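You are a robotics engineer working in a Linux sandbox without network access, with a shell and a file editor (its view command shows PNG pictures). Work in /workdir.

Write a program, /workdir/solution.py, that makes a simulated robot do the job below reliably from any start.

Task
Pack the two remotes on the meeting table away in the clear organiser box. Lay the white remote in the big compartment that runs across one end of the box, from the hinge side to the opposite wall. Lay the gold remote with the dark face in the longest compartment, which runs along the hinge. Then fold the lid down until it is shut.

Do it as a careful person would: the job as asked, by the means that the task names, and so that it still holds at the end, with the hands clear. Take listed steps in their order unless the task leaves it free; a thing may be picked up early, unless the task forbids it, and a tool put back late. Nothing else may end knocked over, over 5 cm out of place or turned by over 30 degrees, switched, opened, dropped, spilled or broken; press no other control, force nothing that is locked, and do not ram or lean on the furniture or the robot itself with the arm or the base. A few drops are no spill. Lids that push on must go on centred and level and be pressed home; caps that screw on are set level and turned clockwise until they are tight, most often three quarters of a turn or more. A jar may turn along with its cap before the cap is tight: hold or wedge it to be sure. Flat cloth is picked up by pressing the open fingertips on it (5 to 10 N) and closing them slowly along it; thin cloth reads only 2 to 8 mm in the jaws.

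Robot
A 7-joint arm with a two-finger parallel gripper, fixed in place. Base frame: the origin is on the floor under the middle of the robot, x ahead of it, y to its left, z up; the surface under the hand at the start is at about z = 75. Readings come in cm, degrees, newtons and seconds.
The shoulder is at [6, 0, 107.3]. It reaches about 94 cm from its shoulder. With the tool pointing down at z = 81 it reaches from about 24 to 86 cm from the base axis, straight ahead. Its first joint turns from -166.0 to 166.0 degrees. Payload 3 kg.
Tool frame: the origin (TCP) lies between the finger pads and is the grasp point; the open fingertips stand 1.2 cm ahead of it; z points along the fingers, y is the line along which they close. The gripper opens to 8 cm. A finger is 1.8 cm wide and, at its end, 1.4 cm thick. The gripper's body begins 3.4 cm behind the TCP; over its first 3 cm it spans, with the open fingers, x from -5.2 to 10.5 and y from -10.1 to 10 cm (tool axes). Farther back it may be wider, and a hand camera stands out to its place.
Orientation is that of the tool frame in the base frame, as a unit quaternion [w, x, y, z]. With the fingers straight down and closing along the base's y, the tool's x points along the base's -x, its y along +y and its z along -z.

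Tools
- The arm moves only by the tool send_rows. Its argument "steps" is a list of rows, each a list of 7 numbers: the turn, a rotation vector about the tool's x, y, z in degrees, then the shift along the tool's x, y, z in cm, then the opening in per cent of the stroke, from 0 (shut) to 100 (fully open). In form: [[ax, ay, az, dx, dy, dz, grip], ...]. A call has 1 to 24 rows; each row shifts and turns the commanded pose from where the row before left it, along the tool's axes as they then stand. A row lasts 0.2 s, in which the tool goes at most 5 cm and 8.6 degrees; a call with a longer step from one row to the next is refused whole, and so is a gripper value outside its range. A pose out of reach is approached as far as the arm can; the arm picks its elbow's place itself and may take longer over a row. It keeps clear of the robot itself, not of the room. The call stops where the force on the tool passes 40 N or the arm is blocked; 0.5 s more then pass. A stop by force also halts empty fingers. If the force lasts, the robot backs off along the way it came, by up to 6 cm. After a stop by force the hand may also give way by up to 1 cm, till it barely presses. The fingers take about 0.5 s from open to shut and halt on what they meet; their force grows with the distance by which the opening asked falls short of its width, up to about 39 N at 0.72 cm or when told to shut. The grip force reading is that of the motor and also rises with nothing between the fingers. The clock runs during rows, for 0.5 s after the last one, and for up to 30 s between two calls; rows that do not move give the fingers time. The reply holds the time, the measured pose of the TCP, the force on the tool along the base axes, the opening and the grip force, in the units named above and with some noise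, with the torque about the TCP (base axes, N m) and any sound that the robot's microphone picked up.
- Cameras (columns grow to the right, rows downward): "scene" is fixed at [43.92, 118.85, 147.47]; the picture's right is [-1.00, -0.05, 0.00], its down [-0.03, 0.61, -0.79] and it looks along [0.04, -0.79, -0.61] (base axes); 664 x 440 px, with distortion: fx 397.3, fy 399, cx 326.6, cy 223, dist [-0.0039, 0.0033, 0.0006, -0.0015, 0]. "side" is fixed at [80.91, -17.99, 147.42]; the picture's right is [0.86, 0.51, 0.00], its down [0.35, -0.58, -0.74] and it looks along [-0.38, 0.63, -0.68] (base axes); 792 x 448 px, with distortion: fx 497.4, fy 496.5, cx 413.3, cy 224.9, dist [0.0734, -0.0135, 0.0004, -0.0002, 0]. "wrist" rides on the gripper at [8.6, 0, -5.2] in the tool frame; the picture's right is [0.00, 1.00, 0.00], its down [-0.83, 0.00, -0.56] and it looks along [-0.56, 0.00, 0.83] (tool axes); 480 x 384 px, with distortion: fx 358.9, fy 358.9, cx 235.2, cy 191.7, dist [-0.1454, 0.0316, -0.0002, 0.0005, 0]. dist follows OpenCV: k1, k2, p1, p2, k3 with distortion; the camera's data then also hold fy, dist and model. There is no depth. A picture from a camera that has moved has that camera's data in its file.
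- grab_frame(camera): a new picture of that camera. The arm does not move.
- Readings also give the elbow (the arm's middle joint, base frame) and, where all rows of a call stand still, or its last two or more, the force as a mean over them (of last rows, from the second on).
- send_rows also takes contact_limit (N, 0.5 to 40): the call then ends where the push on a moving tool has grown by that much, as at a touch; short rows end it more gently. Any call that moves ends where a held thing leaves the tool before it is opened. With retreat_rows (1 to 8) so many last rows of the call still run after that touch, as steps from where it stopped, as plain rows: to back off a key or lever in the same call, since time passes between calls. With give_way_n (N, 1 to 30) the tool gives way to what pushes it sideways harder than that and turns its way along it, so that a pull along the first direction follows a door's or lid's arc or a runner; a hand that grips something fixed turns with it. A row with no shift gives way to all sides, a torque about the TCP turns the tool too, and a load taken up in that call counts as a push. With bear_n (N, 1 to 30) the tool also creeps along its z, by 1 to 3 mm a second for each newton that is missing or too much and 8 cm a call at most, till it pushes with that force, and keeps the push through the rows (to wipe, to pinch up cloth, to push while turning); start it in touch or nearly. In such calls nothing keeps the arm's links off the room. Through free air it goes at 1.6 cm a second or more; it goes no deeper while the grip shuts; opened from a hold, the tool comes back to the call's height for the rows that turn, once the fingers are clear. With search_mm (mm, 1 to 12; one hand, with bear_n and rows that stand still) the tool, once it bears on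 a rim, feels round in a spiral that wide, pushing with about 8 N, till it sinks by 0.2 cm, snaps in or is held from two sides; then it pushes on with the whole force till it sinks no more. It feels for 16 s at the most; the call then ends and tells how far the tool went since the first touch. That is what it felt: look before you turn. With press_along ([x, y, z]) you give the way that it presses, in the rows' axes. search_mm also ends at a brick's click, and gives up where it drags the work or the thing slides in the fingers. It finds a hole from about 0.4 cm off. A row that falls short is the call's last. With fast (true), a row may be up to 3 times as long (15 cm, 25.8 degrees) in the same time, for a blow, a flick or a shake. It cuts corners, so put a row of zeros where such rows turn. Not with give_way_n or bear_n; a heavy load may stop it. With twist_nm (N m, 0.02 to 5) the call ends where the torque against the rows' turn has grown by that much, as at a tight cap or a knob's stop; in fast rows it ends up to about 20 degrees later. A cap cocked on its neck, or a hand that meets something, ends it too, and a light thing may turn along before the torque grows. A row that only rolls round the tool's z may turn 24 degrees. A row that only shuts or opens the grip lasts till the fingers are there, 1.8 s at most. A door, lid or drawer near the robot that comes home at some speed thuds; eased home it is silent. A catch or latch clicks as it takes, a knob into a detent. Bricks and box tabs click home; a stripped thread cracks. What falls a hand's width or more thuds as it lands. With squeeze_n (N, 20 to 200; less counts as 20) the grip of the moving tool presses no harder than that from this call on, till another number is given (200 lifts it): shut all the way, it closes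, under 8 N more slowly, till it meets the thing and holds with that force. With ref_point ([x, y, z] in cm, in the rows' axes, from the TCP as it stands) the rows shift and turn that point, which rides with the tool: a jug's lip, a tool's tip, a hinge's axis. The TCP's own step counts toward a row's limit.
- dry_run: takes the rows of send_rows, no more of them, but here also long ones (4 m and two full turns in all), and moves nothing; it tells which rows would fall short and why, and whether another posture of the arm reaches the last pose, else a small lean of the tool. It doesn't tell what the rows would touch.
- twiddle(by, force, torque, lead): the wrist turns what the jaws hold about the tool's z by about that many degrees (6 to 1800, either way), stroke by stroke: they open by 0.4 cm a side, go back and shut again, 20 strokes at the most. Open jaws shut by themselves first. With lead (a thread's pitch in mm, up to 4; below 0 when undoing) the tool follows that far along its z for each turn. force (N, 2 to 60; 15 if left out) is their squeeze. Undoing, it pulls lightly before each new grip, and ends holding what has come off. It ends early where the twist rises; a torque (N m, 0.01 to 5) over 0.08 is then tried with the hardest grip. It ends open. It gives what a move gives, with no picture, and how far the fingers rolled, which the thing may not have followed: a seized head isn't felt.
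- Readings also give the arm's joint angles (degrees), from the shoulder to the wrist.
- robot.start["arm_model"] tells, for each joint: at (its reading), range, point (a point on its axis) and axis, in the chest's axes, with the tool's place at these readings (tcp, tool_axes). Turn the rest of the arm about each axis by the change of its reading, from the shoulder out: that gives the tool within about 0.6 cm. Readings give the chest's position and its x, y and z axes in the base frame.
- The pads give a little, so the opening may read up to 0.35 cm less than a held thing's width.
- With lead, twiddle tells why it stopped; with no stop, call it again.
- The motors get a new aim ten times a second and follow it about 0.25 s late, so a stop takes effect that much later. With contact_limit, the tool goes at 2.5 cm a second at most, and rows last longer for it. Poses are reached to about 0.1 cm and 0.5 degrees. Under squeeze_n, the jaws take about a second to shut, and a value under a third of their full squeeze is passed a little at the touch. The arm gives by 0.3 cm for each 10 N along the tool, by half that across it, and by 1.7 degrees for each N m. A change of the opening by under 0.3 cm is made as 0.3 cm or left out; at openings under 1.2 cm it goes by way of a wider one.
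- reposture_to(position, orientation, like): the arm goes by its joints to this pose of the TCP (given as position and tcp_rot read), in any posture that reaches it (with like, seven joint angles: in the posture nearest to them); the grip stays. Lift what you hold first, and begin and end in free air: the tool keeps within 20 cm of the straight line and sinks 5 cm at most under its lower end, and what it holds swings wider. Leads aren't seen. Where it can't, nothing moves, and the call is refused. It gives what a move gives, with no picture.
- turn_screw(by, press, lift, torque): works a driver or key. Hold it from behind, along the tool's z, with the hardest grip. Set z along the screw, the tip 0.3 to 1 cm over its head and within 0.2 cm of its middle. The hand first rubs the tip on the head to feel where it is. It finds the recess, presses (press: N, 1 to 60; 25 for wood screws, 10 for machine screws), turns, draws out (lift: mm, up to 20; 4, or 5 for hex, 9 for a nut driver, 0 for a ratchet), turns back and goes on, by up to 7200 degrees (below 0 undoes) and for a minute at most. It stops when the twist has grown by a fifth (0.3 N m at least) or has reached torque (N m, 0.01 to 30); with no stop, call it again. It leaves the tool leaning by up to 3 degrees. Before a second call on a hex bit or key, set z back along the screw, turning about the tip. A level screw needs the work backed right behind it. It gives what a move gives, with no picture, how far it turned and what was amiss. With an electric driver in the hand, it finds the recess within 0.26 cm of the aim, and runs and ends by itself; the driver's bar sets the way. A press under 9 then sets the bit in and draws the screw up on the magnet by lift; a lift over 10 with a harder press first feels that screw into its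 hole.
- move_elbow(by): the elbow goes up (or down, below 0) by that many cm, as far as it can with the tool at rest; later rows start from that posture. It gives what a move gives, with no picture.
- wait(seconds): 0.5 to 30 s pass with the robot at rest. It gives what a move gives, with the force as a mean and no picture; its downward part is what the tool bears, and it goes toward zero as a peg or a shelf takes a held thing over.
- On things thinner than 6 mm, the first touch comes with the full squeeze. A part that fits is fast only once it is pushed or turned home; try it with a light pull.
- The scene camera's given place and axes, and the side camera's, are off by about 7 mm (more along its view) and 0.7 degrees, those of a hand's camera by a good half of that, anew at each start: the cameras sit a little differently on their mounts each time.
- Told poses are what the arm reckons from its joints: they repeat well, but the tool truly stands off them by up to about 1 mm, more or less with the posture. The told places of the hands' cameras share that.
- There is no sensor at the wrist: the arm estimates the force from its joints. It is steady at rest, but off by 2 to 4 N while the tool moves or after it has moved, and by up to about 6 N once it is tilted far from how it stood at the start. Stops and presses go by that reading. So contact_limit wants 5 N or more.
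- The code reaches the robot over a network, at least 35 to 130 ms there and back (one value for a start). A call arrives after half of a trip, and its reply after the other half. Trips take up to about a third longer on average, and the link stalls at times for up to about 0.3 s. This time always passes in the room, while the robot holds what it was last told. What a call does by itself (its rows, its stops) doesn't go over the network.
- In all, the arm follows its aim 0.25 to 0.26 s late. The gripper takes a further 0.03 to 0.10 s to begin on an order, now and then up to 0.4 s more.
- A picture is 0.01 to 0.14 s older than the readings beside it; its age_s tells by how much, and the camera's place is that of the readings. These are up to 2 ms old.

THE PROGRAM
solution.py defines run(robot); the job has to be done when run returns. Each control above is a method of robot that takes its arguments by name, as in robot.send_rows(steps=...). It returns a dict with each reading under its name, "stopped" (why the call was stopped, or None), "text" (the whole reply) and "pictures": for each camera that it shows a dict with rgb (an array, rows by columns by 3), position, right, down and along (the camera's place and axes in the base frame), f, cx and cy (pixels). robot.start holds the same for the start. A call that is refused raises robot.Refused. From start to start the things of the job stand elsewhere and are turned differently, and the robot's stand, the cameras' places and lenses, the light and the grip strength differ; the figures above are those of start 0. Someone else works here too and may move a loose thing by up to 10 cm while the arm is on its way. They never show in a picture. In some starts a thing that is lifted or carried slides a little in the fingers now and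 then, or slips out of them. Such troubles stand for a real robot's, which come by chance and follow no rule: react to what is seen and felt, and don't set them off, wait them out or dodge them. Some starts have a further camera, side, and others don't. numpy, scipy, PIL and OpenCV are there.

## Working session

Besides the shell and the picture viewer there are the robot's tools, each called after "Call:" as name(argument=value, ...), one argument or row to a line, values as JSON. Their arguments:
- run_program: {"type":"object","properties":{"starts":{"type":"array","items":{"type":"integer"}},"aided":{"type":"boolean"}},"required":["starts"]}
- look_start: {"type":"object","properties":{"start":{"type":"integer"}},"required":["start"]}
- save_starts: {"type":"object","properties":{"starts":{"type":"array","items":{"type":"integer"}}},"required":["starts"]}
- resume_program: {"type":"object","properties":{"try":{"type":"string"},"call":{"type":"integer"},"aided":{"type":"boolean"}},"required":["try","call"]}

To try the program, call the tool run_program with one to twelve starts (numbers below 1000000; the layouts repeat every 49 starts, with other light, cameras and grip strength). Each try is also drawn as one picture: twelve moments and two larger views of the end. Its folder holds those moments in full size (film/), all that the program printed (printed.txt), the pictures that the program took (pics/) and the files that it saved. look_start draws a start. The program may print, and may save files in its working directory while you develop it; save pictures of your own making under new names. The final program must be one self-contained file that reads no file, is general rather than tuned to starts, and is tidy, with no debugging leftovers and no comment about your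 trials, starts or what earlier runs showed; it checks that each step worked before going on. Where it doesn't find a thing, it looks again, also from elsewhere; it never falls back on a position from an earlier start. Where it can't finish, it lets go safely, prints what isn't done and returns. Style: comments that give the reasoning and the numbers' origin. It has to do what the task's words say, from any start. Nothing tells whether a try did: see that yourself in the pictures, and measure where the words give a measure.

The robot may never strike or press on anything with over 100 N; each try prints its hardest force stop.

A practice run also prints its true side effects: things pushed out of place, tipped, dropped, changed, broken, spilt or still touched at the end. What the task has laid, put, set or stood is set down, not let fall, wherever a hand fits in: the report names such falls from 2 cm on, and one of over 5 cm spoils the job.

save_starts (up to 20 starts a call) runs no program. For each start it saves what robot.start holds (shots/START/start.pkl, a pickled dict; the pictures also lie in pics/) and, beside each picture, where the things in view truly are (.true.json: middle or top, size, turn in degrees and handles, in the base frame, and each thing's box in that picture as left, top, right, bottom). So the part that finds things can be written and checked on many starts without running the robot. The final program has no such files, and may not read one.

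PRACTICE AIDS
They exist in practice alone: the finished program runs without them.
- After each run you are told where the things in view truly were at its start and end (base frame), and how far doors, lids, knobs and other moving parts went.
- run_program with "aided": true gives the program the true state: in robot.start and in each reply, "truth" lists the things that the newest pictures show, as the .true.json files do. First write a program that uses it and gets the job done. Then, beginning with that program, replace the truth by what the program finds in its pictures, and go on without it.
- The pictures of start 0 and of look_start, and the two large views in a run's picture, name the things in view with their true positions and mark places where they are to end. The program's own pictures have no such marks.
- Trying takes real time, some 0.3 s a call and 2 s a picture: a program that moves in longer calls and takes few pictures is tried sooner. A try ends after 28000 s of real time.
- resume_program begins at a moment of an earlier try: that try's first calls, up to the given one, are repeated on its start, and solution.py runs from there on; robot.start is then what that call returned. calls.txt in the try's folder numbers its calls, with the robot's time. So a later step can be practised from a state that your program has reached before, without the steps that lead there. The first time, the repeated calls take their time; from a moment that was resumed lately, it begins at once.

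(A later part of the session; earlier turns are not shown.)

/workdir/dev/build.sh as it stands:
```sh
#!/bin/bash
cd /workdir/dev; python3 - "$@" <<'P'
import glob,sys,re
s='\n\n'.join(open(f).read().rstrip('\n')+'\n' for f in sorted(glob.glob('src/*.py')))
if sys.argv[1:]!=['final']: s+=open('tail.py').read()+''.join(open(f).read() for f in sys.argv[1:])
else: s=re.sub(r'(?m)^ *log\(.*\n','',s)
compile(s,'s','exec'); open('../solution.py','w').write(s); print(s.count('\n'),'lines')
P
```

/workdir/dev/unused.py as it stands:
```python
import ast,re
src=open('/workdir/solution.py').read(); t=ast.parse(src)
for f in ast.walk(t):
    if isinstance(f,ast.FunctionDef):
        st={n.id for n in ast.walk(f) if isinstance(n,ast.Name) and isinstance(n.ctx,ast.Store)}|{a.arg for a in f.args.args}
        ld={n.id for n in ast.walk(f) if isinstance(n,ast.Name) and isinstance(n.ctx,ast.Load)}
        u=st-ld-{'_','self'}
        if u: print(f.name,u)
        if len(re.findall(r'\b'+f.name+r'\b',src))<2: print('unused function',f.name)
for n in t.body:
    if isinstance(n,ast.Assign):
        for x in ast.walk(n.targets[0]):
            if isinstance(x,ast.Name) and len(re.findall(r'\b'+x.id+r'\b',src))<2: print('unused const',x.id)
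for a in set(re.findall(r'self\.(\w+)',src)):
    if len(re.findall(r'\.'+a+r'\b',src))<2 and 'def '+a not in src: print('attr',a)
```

Call:
run_program(
  starts=[200,201,202,203,204,205,206,207,208,209,210,211],
  aided=true,
)

```text
start 200: the program ran to its end; ended at 264 s after 126 calls; force stops 0; side effects: remote b was dropped, not set down; white office remote was let fall 12 cm into its place; picture: runs/075_start200/film.png
truly, at the start (base frame, cm): white office remote middle [52.9, 66.3, 75.9], turned 135.0 degrees; organiser's left compartment top [58.7, 42.7, 75.2], turned -90.0 degrees; gold remote middle [38.3, 46.4, 75.9], turned 112.0 degrees; organiser's long back compartment top [63.2, 25.8, 75.2], turned -90.0 degrees; organiser lid middle [69.1, 31.0, 90.4], turned to 86.0 degrees (shut 0.0, open 191.0); power key middle [37.1, 47.2, 76.9], slid to -0.0 (shut 0.0, open 0.1); fan key middle [37.6, 46.1, 76.9], slid to -0.0 (shut 0.0, open 0.1); mode key middle [38.0, 45.0, 76.9], slid to -0.0 (shut 0.0, open 0.1)
truly, at the end (base frame, cm): white office remote middle [57.7, 42.6, 76.1], turned 90.0 degrees; organiser's left compartment top [58.6, 42.7, 75.2], turned -90.0 degrees; gold remote middle [62.3, 24.3, 76.1], turned 172.0 degrees; organiser's long back compartment top [63.1, 25.9, 75.2], turned -90.0 degrees; organiser lid middle [58.6, 31.0, 81.3], turned to -0.0 degrees (shut 0.0, open 191.0); organiser latch middle [47.9, 31.0, 80.0], turned to 26.0 degrees (shut 0.0, open 80.0); organiser box middle [58.3, 31.0, 77.7], turned -90.0 degrees; power key middle [61.1, 23.7, 77.1], slid to -0.0 (shut 0.0, open 0.1); turbo key middle [61.2, 24.8, 77.1], slid to -0.0 (shut 0.0, open 0.1); light key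 middle [61.4, 25.7, 77.1], slid to -0.0 (shut 0.0, open 0.1); lock key middle [61.5, 26.7, 77.1], slid to -0.0 (shut 0.0, open 0.1); plus key middle [61.9, 27.7, 77.1], slid to -0.0 (shut 0.0, open 0.1); fan key middle [62.2, 23.5, 77.1], slid to -0.0 (shut 0.0, open 0.1); quiet key middle [62.5, 25.6, 77.1], slid to -0.0 (shut 0.0, open 0.1); clean key middle [62.6, 26.5, 77.1], slid to -0.0 (shut 0.0, open 0.1); mode key middle [63.3, 23.3, 77.1], slid to -0.0 (shut 0.0, open 0.1)
truly, parts that move: organiser lid turns from 0 (shut) to 191 (open) degrees: 86 at the start, -0 to 86.1 on the way, -0 at the end; power key slides from 0 (shut) to 1 (open) mm: -0 at the start, -0 to -0 on the way, -0 at the end; fan key slides from 0 (shut) to 1 (open) mm: -0 at the start, -0 to -0 on the way, -0 at the end; mode key slides from 0 (shut) to 1 (open) mm: -0 at the start, -0 to -0 on the way, -0 at the end; organiser latch turns from 0 (shut) to 80 (open) degrees: 26 at the start, 26 to 26 on the way, 26 at the end; minus key slides from 0 (shut) to 1 (open) mm: -0 at the start, -0 to -0 on the way, -0 at the end; plus key slides from 0 (shut) to 1 (open) mm: -0 at the start, -0 to -0 on the way, -0 at the end; eco key slides from 0 (shut) to 1 (open) mm: -0 at the start, -0 to -0 on the way, -0 at the end
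Mishap: test drop
Mishap: test drop

start 201: the program ran to its end; ended at 399 s after 182 calls; force stops 0; side effects: remote b was dropped, not set down; white office remote was let fall 8 cm into its place; picture: runs/075_start201/film.png
truly, at the start (base frame, cm): white office remote middle [44.0, 60.0, 75.9], turned -14.0 degrees; organiser's left compartment top [63.7, 42.7, 75.2], turned -90.0 degrees; gold remote middle [46.1, 36.2, 75.9], turned -31.0 degrees; organiser's long back compartment top [68.2, 25.8, 75.2], turned -90.0 degrees; organiser lid middle [74.1, 31.0, 90.4], turned to 86.0 degrees (shut 0.0, open 191.0); organiser latch middle [72.0, 31.0, 101.0], turned to 26.0 degrees (shut 0.0, open 80.0); pen barrel middle [61.1, 5.9, 75.6], turned 176.0 degrees; pen barrel middle [63.7, 2.1, 75.6], turned 146.0 degrees; pen cap middle [66.1, 6.5, 75.8], turned 81.0 degrees; pen cap middle [68.1, 8.8, 75.8], turned -96.0 degrees
truly, at the end (base frame, cm): white office remote middle [63.9, 42.7, 76.1], turned -90.0 degrees; organiser's left compartment top [63.7, 42.7, 75.2], turned -90.0 degrees; gold remote middle [67.6, 27.4, 76.1], turned 176.0 degrees; organiser's long back compartment top [68.2, 25.9, 75.2], turned -90.0 degrees; organiser lid middle [63.7, 31.0, 81.3], turned to -0.0 degrees (shut 0.0, open 191.0); organiser latch middle [53.0, 31.0, 80.0], turned to 26.0 degrees (shut 0.0, open 80.0); organiser box middle [63.4, 31.0, 77.7], turned -90.0 degrees; power key middle [66.4, 26.6, 77.1], slid to -0.0 (shut 0.0, open 0.1); light key middle [66.6, 28.7, 77.1], slid to -0.0 (shut 0.0, open 0.1); fan key middle [67.6, 26.5, 77.1], slid to -0.0 (shut 0.0, open 0.1); plus key middle [67.0, 30.7, 77.1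], slid to -0.0 (shut 0.0, open 0.1); mode key middle [68.7, 26.4, 77.1], slid to -0.0 (shut 0.0, open 0.1); minus key middle [68.8, 30.6, 77.1], slid to -0.0 (shut 0.0, open 0.1); lock key middle [59.9, 41.4, 77.1], slid to -0.0 (shut 0.0, open 0.1); light key middle [61.0, 41.4, 77.1], slid to -0.0 (shut 0.0, open 0.1); turbo key middle [62.1, 41.4, 77.1], slid to -0.0 (shut 0.0, open 0.1)
truly, parts that move: organiser lid turns from 0 (shut) to 191 (open) degrees: 86 at the start, -0 to 86.1 on the way, -0 at the end; organiser latch turns from 0 (shut) to 80 (open) degrees: 26 at the start, 26 to 26 on the way, 26 at the end; plus key slides from 0 (shut) to 1 (open) mm: -0 at the start, -0 to -0 on the way, -0 at the end; lock key slides from 0 (shut) to 1 (open) mm: -0 at the start, -0 to -0 on the way, -0 at the end; light key slides from 0 (shut) to 1 (open) mm: -0 at the start, -0 to -0 on the way, -0 at the end; turbo key slides from 0 (shut) to 1 (open) mm: -0 at the start, -0 to -0 on the way, -0 at the end; clean key slides from 0 (shut) to 1 (open) mm: -0 at the start, -0 to -0 on the way, -0 at the end; quiet key slides from 0 (shut) to 1 (open) mm: -0 at the start, -0 to -0 on the way, -0 at the end
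Mishap: test drop
Mishap: test drop
Mishap: stopped in row 5: the held thing left the tool; the commanded pose is now the measured one

start 202: the program ran to its end; ended at 370 s after 186 calls; force stops 0; side effects: none; picture: runs/075_start202/film.png
truly, at the start (base frame, cm): white office remote middle [37.5, 69.3, 75.9], turned -101.0 degrees; organiser's left compartment top [53.7, 37.7, 75.2], turned -90.0 degrees; gold remote middle [34.8, 36.0, 75.9], turned -178.0 degrees; organiser's long back compartment top [58.2, 20.8, 75.2], turned -90.0 degrees; organiser lid middle [64.1, 26.0, 90.4], turned to 86.0 degrees (shut 0.0, open 191.0); plus key middle [33.8, 39.3, 76.9], slid to -0.0 (shut 0.0, open 0.1); power key middle [33.7, 35.2, 76.9], slid to -0.0 (shut 0.0, open 0.1)
truly, at the end (base frame, cm): white office remote middle [53.4, 37.7, 76.1], turned -90.0 degrees; organiser's left compartment top [53.8, 37.7, 75.2], turned -90.0 degrees; gold remote middle [59.2, 22.9, 76.1], turned 175.0 degrees; organiser's long back compartment top [58.2, 20.8, 75.2], turned -90.0 degrees; organiser lid middle [53.7, 26.0, 81.3], turned to -0.0 degrees (shut 0.0, open 191.0); organiser latch middle [43.0, 26.0, 80.0], turned to 26.0 degrees (shut 0.0, open 80.0); organiser box middle [53.5, 26.0, 77.7], turned -90.0 degrees; power key middle [58.0, 22.1, 77.1], slid to -0.0 (shut 0.0, open 0.1); fan key middle [59.2, 22.0, 77.1], slid to -0.0 (shut 0.0, open 0.1); plus key middle [58.6, 26.2, 77.1], slid to -0.0 (shut 0.0, open 0.1); lock key middle [49.4, 36.4, 77.1], slid to -0.0 (shut 0.0, open 0.1); light key middle [50.5, 36.4, 77.1], slid to -0.0 (shut 0.0, open 0.1); mode key middle [60.3, 21.9, 77.1], slid to -0.0 (shut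 0.0, open 0.1); turbo key middle [51.6, 36.4, 77.1], slid to -0.0 (shut 0.0, open 0.1); clean key middle [49.4, 37.7, 77.1], slid to -0.0 (shut 0.0, open 0.1); minus key middle [60.4, 26.1, 77.1], slid to -0.0 (shut 0.0, open 0.1)
truly, parts that move: organiser lid turns from 0 (shut) to 191 (open) degrees: 86 at the start, -0 to 86.1 on the way, -0 at the end; plus key slides from 0 (shut) to 1 (open) mm: -0 at the start, -0 to -0 on the way, -0 at the end; power key slides from 0 (shut) to 1 (open) mm: -0 at the start, -0 to -0 on the way, -0 at the end; organiser latch turns from 0 (shut) to 80 (open) degrees: 26 at the start, 26 to 26 on the way, 26 at the end; minus key slides from 0 (shut) to 1 (open) mm: -0 at the start, -0 to -0 on the way, -0 at the end; mode key slides from 0 (shut) to 1 (open) mm: -0 at the start, -0 to -0 on the way, -0 at the end; fan key slides from 0 (shut) to 1 (open) mm: -0 at the start, -0 to -0 on the way, -0 at the end; swing key slides from 0 (shut) to 1 (open) mm: -0 at the start, -0 to -0 on the way, -0 at the end
Mishap: stopped in row 5: the held thing left the tool; the commanded pose is now the measured one
Mishap: stopped in row 15: the held thing left the tool; the commanded pose is now the measured one
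Mishap: test drop
Mishap: stopped in row 11: the held thing left the tool; the commanded pose is now the measured one

start 203: the program ran to its end; ended at 453 s after 233 calls; force stops 0; side effects: none; picture: runs/075_start203/film.png
truly, at the start (base frame, cm): white office remote middle [62.2, 67.4, 75.9], turned 126.0 degrees; organiser's left compartment top [53.7, 47.7, 75.2], turned -90.0 degrees; gold remote middle [33.4, 15.6, 75.9], turned -143.0 degrees; organiser's long back compartment top [58.2, 30.8, 75.2], turned -90.0 degrees; organiser lid middle [64.1, 36.0, 90.4], turned to 86.0 degrees (shut 0.0, open 191.0); organiser latch middle [62.0, 36.0, 101.0], turned to 26.0 degrees (shut 0.0, open 80.0); minus key middle [32.1, 18.8, 76.9], slid to -0.0 (shut 0.0, open 0.1); plus key middle [30.7, 17.7, 76.9], slid to -0.0 (shut 0.0, open 0.1); pen barrel middle [51.2, 10.9, 75.6], turned 176.0 degrees
truly, at the end (base frame, cm): white office remote middle [53.5, 47.6, 76.1], turned -87.0 degrees; organiser's left compartment top [53.8, 47.6, 75.2], turned -90.0 degrees; gold remote middle [57.3, 31.8, 76.1], turned -5.0 degrees; organiser's long back compartment top [58.2, 30.7, 75.2], turned -90.0 degrees; organiser lid middle [53.7, 35.9, 81.3], turned to -0.0 degrees (shut 0.0, open 191.0); organiser latch middle [43.0, 35.9, 80.0], turned to 26.0 degrees (shut 0.0, open 80.0); organiser box middle [53.5, 35.9, 77.7], turned -90.0 degrees; timer key middle [55.9, 29.7, 77.1], slid to -0.0 (shut 0.0, open 0.1); minus key middle [56.1, 28.6, 77.1], slid to -0.0 (shut 0.0, open 0.1); eco key middle [56.0, 30.6, 77.1], slid to -0.0 (shut 0.0, open 0.1); swing key middle [56.1, 31.6, 77.1], slid to -0.0 (shut 0.0, open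 0.1); mode key middle [56.2, 32.7, 77.1], slid to -0.0 (shut 0.0, open 0.1); clean key middle [57.1, 29.6, 77.1], slid to -0.0 (shut 0.0, open 0.1); quiet key middle [57.1, 30.5, 77.1], slid to -0.0 (shut 0.0, open 0.1); sleep key middle [57.2, 31.5, 77.1], slid to -0.0 (shut 0.0, open 0.1); plus key middle [57.9, 28.4, 77.1], slid to -0.0 (shut 0.0, open 0.1)
truly, parts that move: organiser lid turns from 0 (shut) to 191 (open) degrees: 86 at the start, -0 to 86.4 on the way, -0 at the end; organiser latch turns from 0 (shut) to 80 (open) degrees: 26 at the start, 26 to 26 on the way, 26 at the end; minus key slides from 0 (shut) to 1 (open) mm: -0 at the start, -0 to -0 on the way, -0 at the end; plus key slides from 0 (shut) to 1 (open) mm: -0 at the start, -0 to -0 on the way, -0 at the end; power key slides from 0 (shut) to 1 (open) mm: -0 at the start, -0 to -0 on the way, -0 at the end; mode key slides from 0 (shut) to 1 (open) mm: -0 at the start, -0 to -0 on the way, -0 at the end; fan key slides from 0 (shut) to 1 (open) mm: -0 at the start, -0 to -0 on the way, -0 at the end; timer key slides from 0 (shut) to 1 (open) mm: -0 at the start, -0 to -0 on the way, -0 at the end
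Mishap: stopped in row 4: the held thing left the tool; the commanded pose is now the measured one
Mishap: stopped in row 4: the held thing left the tool; the commanded pose is now the measured one
Mishap: stopped in row 10: the held thing left the tool; the commanded pose is now the measured one
Mishap: stopped in row 5: the held thing left the tool; the commanded pose is now the measured one
Mishap: test drop
Mishap: stopped in row 5: the held thing left the tool; the commanded pose is now the measured one

start 204: the program ran to its end; ended at 350 s after 183 calls; force stops 0; side effects: remote d was dropped, not set down; gold remote was let fall 11 cm into its place; picture: runs/075_start204/film.png
truly, at the start (base frame, cm): white office remote middle [49.0, 72.7, 75.9], turned -76.0 degrees; organiser's left compartment top [53.7, 42.7, 75.2], turned -90.0 degrees; gold remote middle [30.8, 7.8, 75.9], turned -70.0 degrees; organiser's long back compartment top [58.2, 25.8, 75.2], turned -90.0 degrees; organiser lid middle [64.1, 31.0, 90.4], turned to 86.0 degrees (shut 0.0, open 191.0); organiser latch middle [62.0, 31.0, 101.0], turned to 26.0 degrees (shut 0.0, open 80.0)
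truly, at the end (base frame, cm): white office remote middle [53.4, 42.6, 76.1], turned -90.0 degrees; organiser's left compartment top [53.8, 42.7, 75.2], turned -90.0 degrees; gold remote middle [60.5, 24.5, 76.3], turned 180.0 degrees; organiser's long back compartment top [58.2, 25.8, 75.2], turned -90.0 degrees; organiser lid middle [53.8, 31.0, 81.3], turned to -0.0 degrees (shut 0.0, open 191.0); organiser latch middle [43.1, 31.0, 80.0], turned to 26.0 degrees (shut 0.0, open 80.0); organiser box middle [53.5, 31.0, 77.7], turned -90.0 degrees; battery cover middle [60.5, 20.8, 77.1], slid to 0.0 (shut 0.0, open 5.4); lock key middle [49.4, 41.3, 77.1], slid to -0.0 (shut 0.0, open 0.1); light key middle [50.5, 41.3, 77.1], slid to -0.0 (shut 0.0, open 0.1); turbo key middle [51.6, 41.3, 77.1], slid to -0.0 (shut 0.0, open 0.1); clean key middle [49.4, 42.6, 77.1], slid to -0.0 (shut 0.0, open 0.1); quiet key middle [50.5, 42.6, 77.1], slid to -0.0 (shut 0.0, open 0.1); fan key middle [52.9, 41.7, 77.1], slid to -0.0 (shut 0.0, open 0.1); sleep key middle [51.6, 42.6, 77.1], slid to -0.0 (shut 0.0, open 0.1); plus key middle [54.6, 41.0, 77.1], slid to -0.0 (shut 0.0, open 0.1)
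truly, parts that move: organiser lid turns from 0 (shut) to 191 (open) degrees: 86 at the start, -0 to 86.2 on the way, -0 at the end; organiser latch turns from 0 (shut) to 80 (open) degrees: 26 at the start, 26 to 26 on the way, 26 at the end; mode key slides from 0 (shut) to 1 (open) mm: -0 at the start, -0 to -0 on the way, -0 at the end; power key slides from 0 (shut) to 1 (open) mm: -0 at the start, -0 to -0 on the way, -0 at the end; fan key slides from 0 (shut) to 1 (open) mm: -0 at the start, -0 to -0 on the way, -0 at the end; plus key slides from 0 (shut) to 1 (open) mm: -0 at the start, -0 to -0 on the way, -0 at the end; swing key slides from 0 (shut) to 1 (open) mm: -0 at the start, -0 to -0 on the way, -0 at the end; sleep key slides from 0 (shut) to 1 (open) mm: -0 at the start, -0 to -0 on the way, -0 at the end
Mishap: stopped in row 5: the held thing left the tool; the commanded pose is now the measured one
Mishap: stopped in row 5: the held thing left the tool; the commanded pose is now the measured one
Mishap: stopped in row 6: the held thing left the tool; the commanded pose is now the measured one
Mishap: test drop

start 205: the program ran to its end; ended at 249 s after 125 calls; force stops 0; side effects: remote b was dropped, not set down; white office remote was let fall 10 cm into its place; gold remote was let fall 4 cm into its place; picture: runs/075_start205/film.png
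truly, at the start (base frame, cm): white office remote middle [42.8, 68.9, 75.9], turned -101.0 degrees; organiser's left compartment top [46.7, 43.5, 75.2], turned -45.0 degrees; gold remote middle [26.2, 37.1, 75.9], turned -81.0 degrees; organiser's long back compartment top [61.7, 34.7, 75.2], turned -45.0 degrees; organiser lid middle [62.3, 42.5, 90.4], turned to 86.0 degrees (shut 0.0, open 191.0)
truly, at the end (base frame, cm): white office remote middle [46.1, 42.7, 76.1], turned -44.0 degrees; organiser's left compartment top [46.7, 43.5, 75.2], turned -45.0 degrees; gold remote middle [60.4, 35.5, 76.1], turned -141.0 degrees; organiser's long back compartment top [61.8, 34.7, 75.2], turned -45.0 degrees; organiser lid middle [55.0, 35.2, 81.3], turned to -0.0 degrees (shut 0.0, open 191.0); organiser latch middle [47.5, 27.6, 80.0], turned to 26.0 degrees (shut 0.0, open 80.0); lock key middle [44.3, 39.0, 77.1], slid to -0.0 (shut 0.0, open 0.1); light key middle [45.0, 39.8, 77.1], slid to -0.0 (shut 0.0, open 0.1); clean key middle [43.4, 39.9, 77.1], slid to -0.0 (shut 0.0, open 0.1); organiser box middle [54.8, 35.0, 77.7], turned -45.0 degrees; turbo key middle [45.8, 40.5, 77.1], slid to -0.0 (shut 0.0, open 0.1); quiet key middle [44.1, 40.7, 77.1], slid to -0.0 (shut 0.0, open 0.1); timer key middle [42.5, 40.8, 77.1], slid to -0.0 (shut 0.0, open 0.1); sleep key middle [44.9, 41.4, 77.1], slid to -0.0 (shut 0.0, open 0.1); eco key middle [43.2, 41.6, 77.1], slid to -0.0 (shut 0.0, open 0.1); fan key middle [46.5, 41.8, 77.1], slid to -0.0 (shut 0.0, open 0.1)
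truly, parts that move: organiser lid turns from 0 (shut) to 191 (open) degrees: 86 at the start, -0 to 86.1 on the way, -0 at the end; organiser latch turns from 0 (shut) to 80 (open) degrees: 26 at the start, 26 to 26 on the way, 26 at the end; minus key slides from 0 (shut) to 1 (open) mm: -0 at the start, -0 to -0 on the way, -0 at the end; plus key slides from 0 (shut) to 1 (open) mm: -0 at the start, -0 to -0 on the way, -0 at the end; fan key slides from 0 (shut) to 1 (open) mm: -0 at the start, -0 to -0 on the way, -0 at the end; power key slides from 0 (shut) to 1 (open) mm: -0 at the start, -0 to -0 on the way, -0 at the end; mode key slides from 0 (shut) to 1 (open) mm: -0 at the start, -0 to -0 on the way, -0 at the end; light key slides from 0 (shut) to 1 (open) mm: -0 at the start, -0 to -0 on the way, -0 at the end
Mishap: test drop
Mishap: test drop

start 206: the program ran to its end; ended at 339 s after 165 calls; force stops 0; side effects: gold remote was let fall 4 cm into its place; picture: runs/075_start206/film.png
truly, at the start (base frame, cm): white office remote middle [50.4, 63.5, 75.9], turned 153.0 degrees; organiser's left compartment top [58.7, 42.7, 75.2], turned -90.0 degrees; gold remote middle [40.3, 45.5, 75.9], turned 139.0 degrees; organiser's long back compartment top [63.2, 25.8, 75.2], turned -90.0 degrees; organiser lid middle [69.1, 31.0, 90.4], turned to 86.0 degrees (shut 0.0, open 191.0)
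truly, at the end (base frame, cm): white office remote middle [59.2, 42.7, 76.1], turned 91.0 degrees; organiser's left compartment top [58.8, 42.7, 75.2], turned -90.0 degrees; gold remote middle [62.5, 26.9, 76.1], turned -6.0 degrees; organiser's long back compartment top [63.3, 25.8, 75.2], turned -90.0 degrees; organiser lid middle [58.8, 31.0, 81.3], turned to -0.0 degrees (shut 0.0, open 191.0); organiser latch middle [48.1, 31.0, 80.0], turned to 26.0 degrees (shut 0.0, open 80.0); organiser box middle [58.5, 31.0, 77.7], turned -90.0 degrees; timer key middle [61.1, 24.9, 77.1], slid to -0.0 (shut 0.0, open 0.1); eco key middle [61.2, 25.8, 77.1], slid to -0.0 (shut 0.0, open 0.1); minus key middle [61.3, 23.8, 77.1], slid to -0.0 (shut 0.0, open 0.1); swing key middle [61.3, 26.8, 77.1], slid to -0.0 (shut 0.0, open 0.1); mode key middle [61.4, 27.9, 77.1], slid to -0.0 (shut 0.0, open 0.1); clean key middle [62.3, 24.8, 77.1], slid to -0.0 (shut 0.0, open 0.1); sleep key middle [62.5, 26.6, 77.1], slid to -0.0 (shut 0.0, open 0.1); fan key middle [62.6, 27.8, 77.1], slid to -0.0 (shut 0.0, open 0.1); plus key middle [63.0, 23.6, 77.1], slid to -0.0 (shut 0.0, open 0.1)
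truly, parts that move: organiser lid turns from 0 (shut) to 191 (open) degrees: 86 at the start, -0 to 86.1 on the way, -0 at the end; organiser latch turns from 0 (shut) to 80 (open) degrees: 26 at the start, 26 to 26 on the way, 26 at the end; mode key slides from 0 (shut) to 1 (open) mm: -0 at the start, -0 to -0 on the way, -0 at the end; swing key slides from 0 (shut) to 1 (open) mm: -0 at the start, -0 to -0 on the way, -0 at the end; fan key slides from 0 (shut) to 1 (open) mm: -0 at the start, -0 to -0 on the way, -0 at the end; eco key slides from 0 (shut) to 1 (open) mm: -0 at the start, -0 to -0 on the way, -0 at the end; sleep key slides from 0 (shut) to 1 (open) mm: -0 at the start, -0 to -0 on the way, -0 at the end; timer key slides from 0 (shut) to 1 (open) mm: -0 at the start, -0 to -0 on the way, -0 at the end
Mishap: test drop
Mishap: test drop

start 207: the program ran to its end; ended at 231 s after 120 calls; force stops 0; side effects: remote b was dropped, not set down; white office remote was let fall 10 cm into its place; picture: runs/075_start207/film.png
truly, at the start (base frame, cm): white office remote middle [55.7, 61.1, 75.9], turned 23.0 degrees; organiser's left compartment top [60.8, 29.3, 75.2], turned -45.0 degrees; gold remote middle [46.1, 22.2, 75.9], turned -128.0 degrees; organiser's long back compartment top [75.9, 20.5, 75.2], turned -45.0 degrees; organiser lid middle [76.4, 28.4, 90.4], turned to 86.0 degrees (shut 0.0, open 191.0); turbo key middle [45.1, 21.5, 76.9], slid to -0.0 (shut 0.0, open 0.1); light key middle [44.4, 22.1, 76.9], slid to -0.0 (shut 0.0, open 0.1); power key middle [46.0, 20.8, 76.9], slid to -0.0 (shut 0.0, open 0.1); lock key middle [43.6, 22.7, 76.9], slid to -0.0 (shut 0.0, open 0.1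); plus key middle [42.9, 23.6, 76.9], slid to -0.0 (shut 0.0, open 0.1); sleep key middle [45.8, 22.4, 76.9], slid to -0.0 (shut 0.0, open 0.1); quiet key middle [45.1, 23.0, 76.9], slid to -0.0 (shut 0.0, open 0.1); fan key middle [46.7, 21.7, 76.9], slid to -0.0 (shut 0.0, open 0.1); clean key middle [44.3, 23.6, 76.9], slid to -0.0 (shut 0.0, open 0.1); eco key middle [45.8, 23.9, 76.9], slid to -0.0 (shut 0.0, open 0.1); mode key middle [47.4, 22.6, 76.9], slid to -0.0 (shut 0.0, open 0.1)
truly, at the end (base frame, cm): white office remote middle [60.9, 29.1, 76.1], turned -44.0 degrees; organiser's left compartment top [60.8, 29.3, 75.2], turned -45.0 degrees; gold remote middle [74.4, 22.8, 76.1], turned -131.0 degrees; organiser's long back compartment top [75.9, 20.5, 75.2], turned -45.0 degrees; organiser lid middle [69.1, 21.0, 81.3], turned to -0.0 degrees (shut 0.0, open 191.0); organiser latch middle [61.6, 13.4, 80.0], turned to 26.0 degrees (shut 0.0, open 80.0); lock key middle [59.1, 25.4, 77.1], slid to -0.0 (shut 0.0, open 0.1); clean key middle [58.2, 26.3, 77.1], slid to -0.0 (shut 0.0, open 0.1); light key middle [59.9, 26.2, 77.1], slid to -0.0 (shut 0.0, open 0.1); timer key middle [57.3, 27.2, 77.1], slid to -0.0 (shut 0.0, open 0.1); quiet key middle [58.9, 27.1, 77.1], slid to -0.0 (shut 0.0, open 0.1); turbo key middle [60.6, 27.0, 77.1], slid to -0.0 (shut 0.0, open 0.1); eco key middle [58.0, 28.0, 77.1], slid to -0.0 (shut 0.0, open 0.1); sleep key middle [59.7, 27.9, 77.1], slid to -0.0 (shut 0.0, open 0.1); swing key middle [58.8, 28.7, 77.1], slid to -0.0 (shut 0.0, open 0.1); fan key middle [61.3, 28.2, 77.1], slid to -0.0 (shut 0.0, open 0.1)
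truly, parts that move: organiser lid turns from 0 (shut) to 191 (open) degrees: 86 at the start, -0 to 86.1 on the way, -0 at the end; turbo key slides from 0 (shut) to 1 (open) mm: -0 at the start, -0 to -0 on the way, -0 at the end; light key slides from 0 (shut) to 1 (open) mm: -0 at the start, -0 to -0 on the way, -0 at the end; power key slides from 0 (shut) to 1 (open) mm: -0 at the start, -0 to -0 on the way, -0 at the end; lock key slides from 0 (shut) to 1 (open) mm: -0 at the start, -0 to -0 on the way, -0 at the end; plus key slides from 0 (shut) to 1 (open) mm: -0 at the start, -0 to -0 on the way, -0 at the end; sleep key slides from 0 (shut) to 1 (open) mm: -0 at the start, -0 to -0 on the way, -0 at the end; quiet key slides from 0 (shut) to 1 (open) mm: -0 at the start, -0 to -0 on the way, -0 at the end
Mishap: test drop
Mishap: test drop
Mishap: stopped in row 6: the held thing left the tool; the commanded pose is now the measured one

start 208: the program ran to its end; ended at 381 s after 179 calls; force stops 0; side effects: remote b was dropped, not set down; white office remote was let fall 9 cm into its place; gold remote was let fall 4 cm into its place; picture: runs/075_start208/film.png
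truly, at the start (base frame, cm): white office remote middle [20.3, 81.0, 75.9], turned -43.0 degrees; organiser's left compartment top [39.6, 50.5, 75.2], turned -45.0 degrees; gold remote middle [22.8, 40.7, 75.9], turned -155.0 degrees; organiser's long back compartment top [54.7, 41.7, 75.2], turned -45.0 degrees; organiser lid middle [55.2, 49.6, 90.4], turned to 86.0 degrees (shut 0.0, open 191.0); organiser latch middle [53.7, 48.1, 101.0], turned to 26.0 degrees (shut 0.0, open 80.0); mode key middle [24.2, 40.4, 76.9], slid to -0.0 (shut 0.0, open 0.1); organiser box middle [47.7, 42.0, 77.7], turned -45.0 degrees
truly, at the end (base frame, cm): white office remote middle [39.1, 49.0, 76.1], turned -49.0 degrees; organiser's left compartment top [39.7, 50.6, 75.2], turned -45.0 degrees; gold remote middle [53.6, 42.4, 76.1], turned -143.0 degrees; organiser's long back compartment top [54.8, 41.8, 75.2], turned -45.0 degrees; organiser lid middle [48.0, 42.2, 81.3], turned to -0.0 degrees (shut 0.0, open 191.0); organiser latch middle [40.4, 34.7, 80.0], turned to 26.0 degrees (shut 0.0, open 80.0); lock key middle [36.9, 45.4, 77.1], slid to -0.0 (shut 0.0, open 0.1); organiser box middle [47.8, 42.1, 77.7], turned -45.0 degrees; light key middle [37.8, 46.2, 77.1], slid to -0.0 (shut 0.0, open 0.1); clean key middle [36.1, 46.4, 77.1], slid to -0.0 (shut 0.0, open 0.1); turbo key middle [38.6, 46.9, 77.1], slid to -0.0 (shut 0.0, open 0.1); quiet key middle [36.9, 47.1, 77.1], slid to -0.0 (shut 0.0, open 0.1); timer key middle [35.3, 47.4, 77.1], slid to -0.0 (shut 0.0, open 0.1); sleep key middle [37.7, 47.8, 77.1], slid to -0.0 (shut 0.0, open 0.1); fan key middle [39.3, 48.0, 77.1], slid to -0.0 (shut 0.0, open 0.1); eco key middle [36.1, 48.1, 77.1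], slid to -0.0 (shut 0.0, open 0.1)
truly, parts that move: organiser lid turns from 0 (shut) to 191 (open) degrees: 86 at the start, -0 to 86.1 on the way, -0 at the end; organiser latch turns from 0 (shut) to 80 (open) degrees: 26 at the start, 26 to 26 on the way, 26 at the end; mode key slides from 0 (shut) to 1 (open) mm: -0 at the start, -0 to -0 on the way, -0 at the end; fan key slides from 0 (shut) to 1 (open) mm: -0 at the start, -0 to -0 on the way, -0 at the end; swing key slides from 0 (shut) to 1 (open) mm: -0 at the start, -0 to -0 on the way, -0 at the end; power key slides from 0 (shut) to 1 (open) mm: -0 at the start, -0 to -0 on the way, -0 at the end; sleep key slides from 0 (shut) to 1 (open) mm: -0 at the start, -0 to -0 on the way, -0 at the end; eco key slides from 0 (shut) to 1 (open) mm: -0 at the start, -0 to -0 on the way, -0 at the end
Mishap: stopped in row 5: the held thing left the tool; the commanded pose is now the measured one
Mishap: test drop
Mishap: test drop
Mishap: stopped in row 5: the held thing left the tool; the commanded pose is now the measured one

start 209: the program ran to its end; ended at 267 s after 131 calls; force stops 0; side effects: remote b was dropped, not set down; white office remote was let fall 7 cm into its place; gold remote was let fall 4 cm into its place; picture: runs/075_start209/film.png
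truly, at the start (base frame, cm): white office remote middle [53.9, 62.8, 75.9], turned 104.0 degrees; organiser's left compartment top [58.7, 37.7, 75.2], turned -90.0 degrees; gold remote middle [35.6, 41.3, 75.9], turned -111.0 degrees; organiser's long back compartment top [63.2, 20.8, 75.2], turned -90.0 degrees; organiser lid middle [69.1, 26.0, 90.4], turned to 86.0 degrees (shut 0.0, open 191.0); organiser latch middle [67.0, 26.0, 101.0], turned to 26.0 degrees (shut 0.0, open 80.0); pen barrel middle [56.2, 0.9, 75.6], turned 176.0 degrees; pen barrel middle [58.7, -2.9, 75.6], turned 146.0 degrees; pen cap middle [61.1, 1.5, 75.8], turned 81.0 degrees; pen cap middle [63.1, 3.7, 75.8], turned -96.0 degrees
truly, at the end (base frame, cm): white office remote middle [58.2, 37.6, 76.1], turned 89.0 degrees; organiser's left compartment top [58.8, 37.7, 75.2], turned -90.0 degrees; gold remote middle [62.8, 22.2, 76.1], turned 173.0 degrees; organiser's long back compartment top [63.2, 20.8, 75.2], turned -90.0 degrees; organiser lid middle [58.7, 26.0, 81.3], turned to -0.0 degrees (shut 0.0, open 191.0); organiser latch middle [48.0, 26.0, 80.0], turned to 26.0 degrees (shut 0.0, open 80.0); organiser box middle [58.5, 26.0, 77.7], turned -90.0 degrees; power key middle [61.6, 21.5, 77.1], slid to -0.0 (shut 0.0, open 0.1); turbo key middle [61.7, 22.6, 77.1], slid to -0.0 (shut 0.0, open 0.1); fan key middle [62.7, 21.3, 77.1], slid to -0.0 (shut 0.0, open 0.1); plus key middle [62.3, 25.6, 77.1], slid to -0.0 (shut 0.0, open 0.1); mode key middle [63.9, 21.2, 77.1], slid to -0.0 (shut 0.0, open 0.1); swing key middle [64.0, 22.3, 77.1], slid to -0.0 (shut 0.0, open 0.1); minus key middle [64.1, 25.4, 77.1], slid to -0.0 (shut 0.0, open 0.1); minus key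 middle [57.0, 36.1, 77.1], slid to -0.0 (shut 0.0, open 0.1); power key middle [57.0, 37.6, 77.1], slid to -0.0 (shut 0.0, open 0.1)
truly, parts that move: organiser lid turns from 0 (shut) to 191 (open) degrees: 86 at the start, -0 to 86.1 on the way, -0 at the end; organiser latch turns from 0 (shut) to 80 (open) degrees: 26 at the start, 26 to 26 on the way, 26 at the end; power key slides from 0 (shut) to 1 (open) mm: -0 at the start, -0 to -0 on the way, -0 at the end; fan key slides from 0 (shut) to 1 (open) mm: -0 at the start, -0 to -0 on the way, -0 at the end; turbo key slides from 0 (shut) to 1 (open) mm: -0 at the start, -0 to -0 on the way, -0 at the end; mode key slides from 0 (shut) to 1 (open) mm: -0 at the start, -0 to -0 on the way, -0 at the end; sleep key slides from 0 (shut) to 1 (open) mm: -0 at the start, -0 to -0 on the way, -0 at the end; light key slides from 0 (shut) to 1 (open) mm: -0 at the start, -0 to -0 on the way, -0 at the end
Mishap: test drop
Mishap: test drop

start 210: the program ran to its end; ended at 351 s after 167 calls; force stops 0; side effects: none; picture: runs/075_start210/film.png
truly, at the start (base frame, cm): white office remote middle [45.9, 63.6, 75.9], turned -168.0 degrees; organiser's left compartment top [63.7, 37.7, 75.2], turned -90.0 degrees; gold remote middle [40.7, 39.9, 75.9], turned 159.0 degrees; organiser's long back compartment top [68.2, 20.8, 75.2], turned -90.0 degrees; organiser lid middle [74.1, 26.0, 90.4], turned to 86.0 degrees (shut 0.0, open 191.0)
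truly, at the end (base frame, cm): white office remote middle [63.4, 37.6, 76.1], turned -90.0 degrees; organiser's left compartment top [63.8, 37.7, 75.2], turned -90.0 degrees; gold remote middle [67.9, 22.6, 76.1], turned 175.0 degrees; organiser's long back compartment top [68.2, 20.8, 75.2], turned -90.0 degrees; organiser lid middle [63.7, 26.0, 81.3], turned to -0.0 degrees (shut 0.0, open 191.0); organiser latch middle [53.0, 26.0, 80.0], turned to 26.0 degrees (shut 0.0, open 80.0); organiser box middle [63.5, 26.0, 77.7], turned -90.0 degrees; power key middle [66.7, 21.9, 77.1], slid to -0.0 (shut 0.0, open 0.1); turbo key middle [66.8, 23.0, 77.1], slid to -0.0 (shut 0.0, open 0.1); light key middle [66.9, 23.9, 77.1], slid to -0.0 (shut 0.0, open 0.1); fan key middle [67.8, 21.8, 77.1], slid to -0.0 (shut 0.0, open 0.1); plus key middle [67.3, 26.0, 77.1], slid to -0.0 (shut 0.0, open 0.1); lock key middle [59.4, 36.4, 77.1], slid to -0.0 (shut 0.0, open 0.1); mode key middle [69.0, 21.7, 77.1], slid to -0.0 (shut 0.0, open 0.1); light key middle [60.5, 36.3, 77.1], slid to -0.0 (shut 0.0, open 0.1); minus key middle [69.1, 25.8, 77.1], slid to -0.0 (shut 0.0, open 0.1)
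truly, parts that move: organiser lid turns from 0 (shut) to 191 (open) degrees: 86 at the start, -0 to 86.1 on the way, -0 at the end; organiser latch turns from 0 (shut) to 80 (open) degrees: 26 at the start, 26 to 26 on the way, 26 at the end; mode key slides from 0 (shut) to 1 (open) mm: -0 at the start, -0 to -0 on the way, -0 at the end; swing key slides from 0 (shut) to 1 (open) mm: -0 at the start, -0 to -0 on the way, -0 at the end; fan key slides from 0 (shut) to 1 (open) mm: -0 at the start, -0 to -0 on the way, -0 at the end; eco key slides from 0 (shut) to 1 (open) mm: -0 at the start, -0 to -0 on the way, -0 at the end; sleep key slides from 0 (shut) to 1 (open) mm: -0 at the start, -0 to -0 on the way, -0 at the end; power key slides from 0 (shut) to 1 (open) mm: -0 at the start, -0 to -0 on the way, -0 at the end
Mishap: test drop
Mishap: test drop

start 211: the program ran to its end; ended at 327 s after 177 calls; force stops 0; side effects: none; picture: runs/075_start211/film.png
truly, at the start (base frame, cm): white office remote middle [14.7, 74.5, 75.9], turned 6.0 degrees; organiser's left compartment top [42.3, 53.7, 75.2], turned 0.0 degrees; gold remote middle [57.7, 27.7, 75.9], turned 90.0 degrees; organiser's long back compartment top [59.2, 58.2, 75.2], turned 0.0 degrees; organiser lid middle [54.0, 64.1, 90.4], turned to 86.0 degrees (shut 0.0, open 191.0)
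truly, at the end (base frame, cm): white office remote middle [42.4, 53.4, 76.1], turned 0.0 degrees; organiser's left compartment top [42.3, 53.8, 75.2], turned 0.0 degrees; gold remote middle [61.4, 58.0, 76.1], turned 97.0 degrees; organiser's long back compartment top [59.2, 58.2, 75.2], turned 0.0 degrees; organiser lid middle [54.0, 53.7, 81.3], turned to -0.0 degrees (shut 0.0, open 191.0); organiser latch middle [54.0, 43.0, 80.0], turned to 26.0 degrees (shut 0.0, open 80.0); lock key middle [43.7, 49.4, 77.1], slid to -0.0 (shut 0.0, open 0.1); clean key middle [42.4, 49.4, 77.1], slid to -0.0 (shut 0.0, open 0.1); light key middle [43.7, 50.5, 77.1], slid to -0.0 (shut 0.0, open 0.1); timer key middle [41.1, 49.4, 77.1], slid to -0.0 (shut 0.0, open 0.1); quiet key middle [42.4, 50.5, 77.1], slid to -0.0 (shut 0.0, open 0.1); turbo key middle [43.7, 51.6, 77.1], slid to -0.0 (shut 0.0, open 0.1); eco key middle [41.2, 50.5, 77.1], slid to -0.0 (shut 0.0, open 0.1); sleep key middle [42.4, 51.6, 77.1], slid to -0.0 (shut 0.0, open 0.1); swing key middle [41.2, 51.6, 77.1], slid to -0.0 (shut 0.0, open 0.1); fan key middle [43.3, 52.9, 77.1], slid to -0.0 (shut 0.0, open 0.1)
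truly, parts that move: organiser lid turns from 0 (shut) to 191 (open) degrees: 86 at the start, -0 to 86.2 on the way, -0 at the end; organiser latch turns from 0 (shut) to 80 (open) degrees: 26 at the start, 26 to 26 on the way, 26 at the end; power key slides from 0 (shut) to 1 (open) mm: -0 at the start, -0 to -0 on the way, -0 at the end; fan key slides from 0 (shut) to 1 (open) mm: -0 at the start, -0 to -0 on the way, -0 at the end; mode key slides from 0 (shut) to 1 (open) mm: -0 at the start, -0 to -0 on the way, -0 at the end; plus key slides from 0 (shut) to 1 (open) mm: -0 at the start, -0 to -0 on the way, -0 at the end; minus key slides from 0 (shut) to 1 (open) mm: -0 at the start, -0 to -0 on the way, -0 at the end; turbo key slides from 0 (shut) to 1 (open) mm: -0 at the start, -0 to -0 on the way, -0 at the end
Mishap: stopped in row 8: the held thing left the tool; the commanded pose is now the measured one
Mishap: test drop
```

```bash
cd /workdir/dev && ./build.sh final && python3 unused.py; grep -n 'log(' ../solution.py; awk 'length>120{print FILENAME": "FNR}' ../solution.py; grep -n -i -E 'truth|debug|todo|start [0-9]|open\(["'"'"']|pickle|trial|earlier run' ../solution.py; python3 -m pyflakes ../solution.py 2>&1 | head; diff good_066.py ../solution.py | grep '^>' | cut -c3-
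```

```text
1796 lines
unused function __call__
unused function __matmul__
115:        self.tone = np.log(np.asarray(picture["rgb"], np.float32) + 8)
python3.13: No module named pyflakes
def distinct(fits, apart):
    """The poses of fits, the likeliest first, less those that lie near a likelier one."""
    poses = [pose for _, pose in sorted(fits, key=lambda fit: -fit[0])]
    return [pose for i, pose in enumerate(poses) if all(pose.apart(other)[0] > apart for other in poses[:i])]


def spot_aslant(shot, remote, area, count, plane):
    """Likely poses of a remote's face that is parallel to plane, with its middle as high as plane's origin."""
    for likeness, seen in spot_remote(shot, remote, area, count, plane):
        ray = seen.p - shot.eye.p
        yield likeness, Pose(shot.eye.p + ray * (plane.p[2] - shot.eye.p[2]) / ray[2], seen.R)


def fit_fallen(shots, remote, planes):
    """Poses in which a remote may lie about like one of planes, either way up, as (likeness, side, pose)."""
    area = sheet(*[np.arange(-26, 26, 0.2)] * 2)
    for side in (remote, BACKS[remote.name]):
        guesses = [guess for shot in shots for plane in planes for guess in spot_aslant(shot, side, area, 1, plane)]
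        for _, guess in sorted(guesses, key=lambda guess: -guess[0])[:12]:
def fit_standing(shots, remote, near):
    """Poses in which a remote may stand on a long edge near a place, as fit_fallen gives them.

    Its upper edge shows as a bright bar, with its face or its sticker under it.  The rest
    of its back is no help: upright, it mirrors the table.
    """
    edge = Remote("edge", remote.length, THICK, None, [(0.6, [0], [0], remote.length / 2, 0.8, 0.4)], hue=LIGHT)
    area = sheet(*near[:2, None] + np.arange(-20, 20, 0.2), TABLE + remote.width - 0.3)
    bars = [fit_remote(shots, edge, pose, FLAT) for shot in shots for _, pose in spot_remote(shot, edge, area, 4)[::2]]
    for bar in distinct(bars, 2)[:3]:
        for shot, end, (side, look, x) in itertools.product(shots, (0, 180), looks):
            middle = level(*bar.p[:2], FLOOR + remote.width / 2, bar.yaw + end)
            upright = Pose(np.zeros(3), turn([-90 * np.sign(middle.local(shot.eye.p)[1]), 0, 0]))
            guess = middle @ upright @ level(x, 0, THICK / 2, 0)
            if unit(guess.local(shot.eye.p))[2] > 0.2:  # more edge-on, any spot looks like it
                likeness, pose = fit_remote([shot], look, guess, GRIPPED, (0.3, 0.15, 0.1))
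                if likeness > 0.55 and np.all(np.less(pose.apart(guess), (1, 6))):
                    yield likeness, side, pose @ level(-x, 0, 0, 0)
def flip_grips(grips):
    """Of some grips, those from which a remote can be turned face up, the best first.

    The more the hand leans back to take it, the less it must lean after.  It is taken by
    its battery cover's end, as trailing might slide the cover open.
    """
    grips = [grip for grip in grips if grip.along == -1 and grip.lean >= 20 and grip.bite > 1.1 and not grip.blind]
    return sorted(grips, key=lambda grip: -grip.lean)


def plan_topple(room, remote, pose, backwards):
    """Touches on the upper edge of a standing remote, each with the stroke that tips it over:
    backwards, to lie face up, unless there is more space on its other side.  It falls by
    itself once that edge has gone 1.7 and sunk 0.2."""
    def space(way):
        body = pose(remote_points(remote) * [0.85, 1, 1])  # its ends may slide along a wall
        gaps = room.gap(body + np.arange(0.5, 4.1, 0.25)[:, None, None] * way, remote).min(axis=1)
        return np.logical_and.accumulate(gaps > 0.2).sum()

    way = max(backwards, -backwards, key=space)
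    stroke = 2.5 * way - 0.2 * UP
    for spot in pose([0, 0, -THICK / 2]) + remote.width / 2 * UP + np.outer([0.4, 0.65], way):
        tools, cost = touches(spot[None])
        # Behind the touch the edge must be free to rise by 22 degrees, or the remote slides along upright.
        free = ((tools(finger_points(0)) - spot) @ (UP + 0.4 * way)).min(axis=1) > -0.1
        gaps = np.min([room.clearance(tools.moved(part * stroke), 0, remote) for part in (0, 0.5, 1)], axis=0)
        usable = free & (overreach(tools) < 0) & (gaps > 0.1)  # by the hinge wall there is no more room than that
        for i in sorted(np.flatnonzero(usable), key=lambda i: 0.1 * cost[i] - min(gaps[i], 0.7))[:8]:
    lies on bare table near its compartment and has a sure grip while the lid stands.  One that
    stays face down needs a grip for turning it over."""
    flip = len(ending) > 1
    useful = flip_grips if remote is BACKS[remote.name] and not flip else list
    trail = 1 + 0.5 * flip  # one that is turned over trails along the table
                and useful(plan_grips(room.with_lid(STANDING), remote, places.only(i), sure=True))):
        self.left_at = {}  # where each remote last left the fingers
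        """Whether a remote rests on its compartment's floor, low enough for the lid to shut over it."""
        return (outside(corners - middle, half, 0).max() < 0.6
                and corners[:, 2].min() > FLOOR - 1 and corners[:, 2].max() < RIM - 0.2)
        return distinct([fit for shot in shots for fit in spot_remote(shot, remote, sheet(xs, ys, FACE), 4)
                         if 15 < np.linalg.norm((fit[1].p - SHOULDER)[:2]) < 105], 6)
    def looks_at(self, place, back=8):
            way = self.clear_way(self.view(place, roll, back))
        fits = self.fallen(shots, remote, [level(*near[:2], z, 0) for z in (FACE, FACE + 3, RIM + THICK + 0.5)])
        by_box = outside(self.room.box.local(near) - BOX_MIDDLE, BOX_HALF, 2) < 8
        if by_box and all(fit[0] < 0.8 for fit in fits):  # one end on the rim tilts it by 20 to 40 degrees
            slopes = [level(*near[:2], RIM, yaw) @ Pose(np.zeros(3), turn([0, 27, 0])) for yaw in range(0, 360, 45)]
            fits += self.fallen(shots, remote, slopes)
    def examine_standing(self, remote):
        """The same for a remote that has come to stand on a long edge where it left the fingers.
        The camera keeps further back, to see its sides."""
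        near = self.left_at.get(remote.name)
        fits = [] if near is None else list(fit_standing(list(self.looks_at(near, 15)), remote, near))
        fits.sort(key=lambda fit: (fit[1] is remote, fit[0]))  # seen aslant, keys may pass for the sticker
        return fits[-1][1:] if fits else None

    def fallen(self, shots, remote, planes):
        """The fits of a fallen remote, less backs on a packed one, whose keys may pass for the sticker."""
        others = [self.room.remotes[other.name] for other in self.packed]
        return [(likeness, side, pose) for likeness, side, pose in fit_fallen(shots, remote, planes)
                if side is remote or all(np.linalg.norm((pose.p - other.p)[:2]) > 8 for other in others)]

                found = self.examine(remote, place) or (i == 0 and self.examine_standing(remote))
        raise GiveUp(f"the {remote.name} remote was not found")
    def unload(self):
        """Note that the load has left the fingers here."""
        (remote, held), self.load = self.load, None
        pose = self.room.remotes[remote.name] = self.arm.tool @ held
        self.left_at[remote.name] = pose.p

        self.unload()
        tries = 64 if flip else 16  # few places leave the joints room for a flip
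            for tools in itertools.islice(plan_staging(self.room, remote, ending, wood), tries if way else 0):
    def topple(self, remote, side, pose):
        """Tip over a remote that stands on a long edge; False if there is no way."""
        plans = plan_topple(self.room, remote, pose, pose.R[:, 2] * (-1 if side is remote else 1))
        for press, stroke in plans if self.topples <= 4 else []:
        if abs(pose.R[2, 1]) > 0.95:
            if self.topple(remote, side, pose):
            print(f"Not done: the {remote.name} remote could not be laid flat")
            if not self.inside(remote, pose):
                raise GiveUp(f"the {remote.name} remote cannot be gripped as it stands")
        if self.inside(remote, pose):
        if side is not remote and self.flips < 4:
            self.flips += 1
            if self.stage(side, pose, flip_grips(grips), flip=True) or self.stage(side, pose, grips):
                return True
                self.unload()
```

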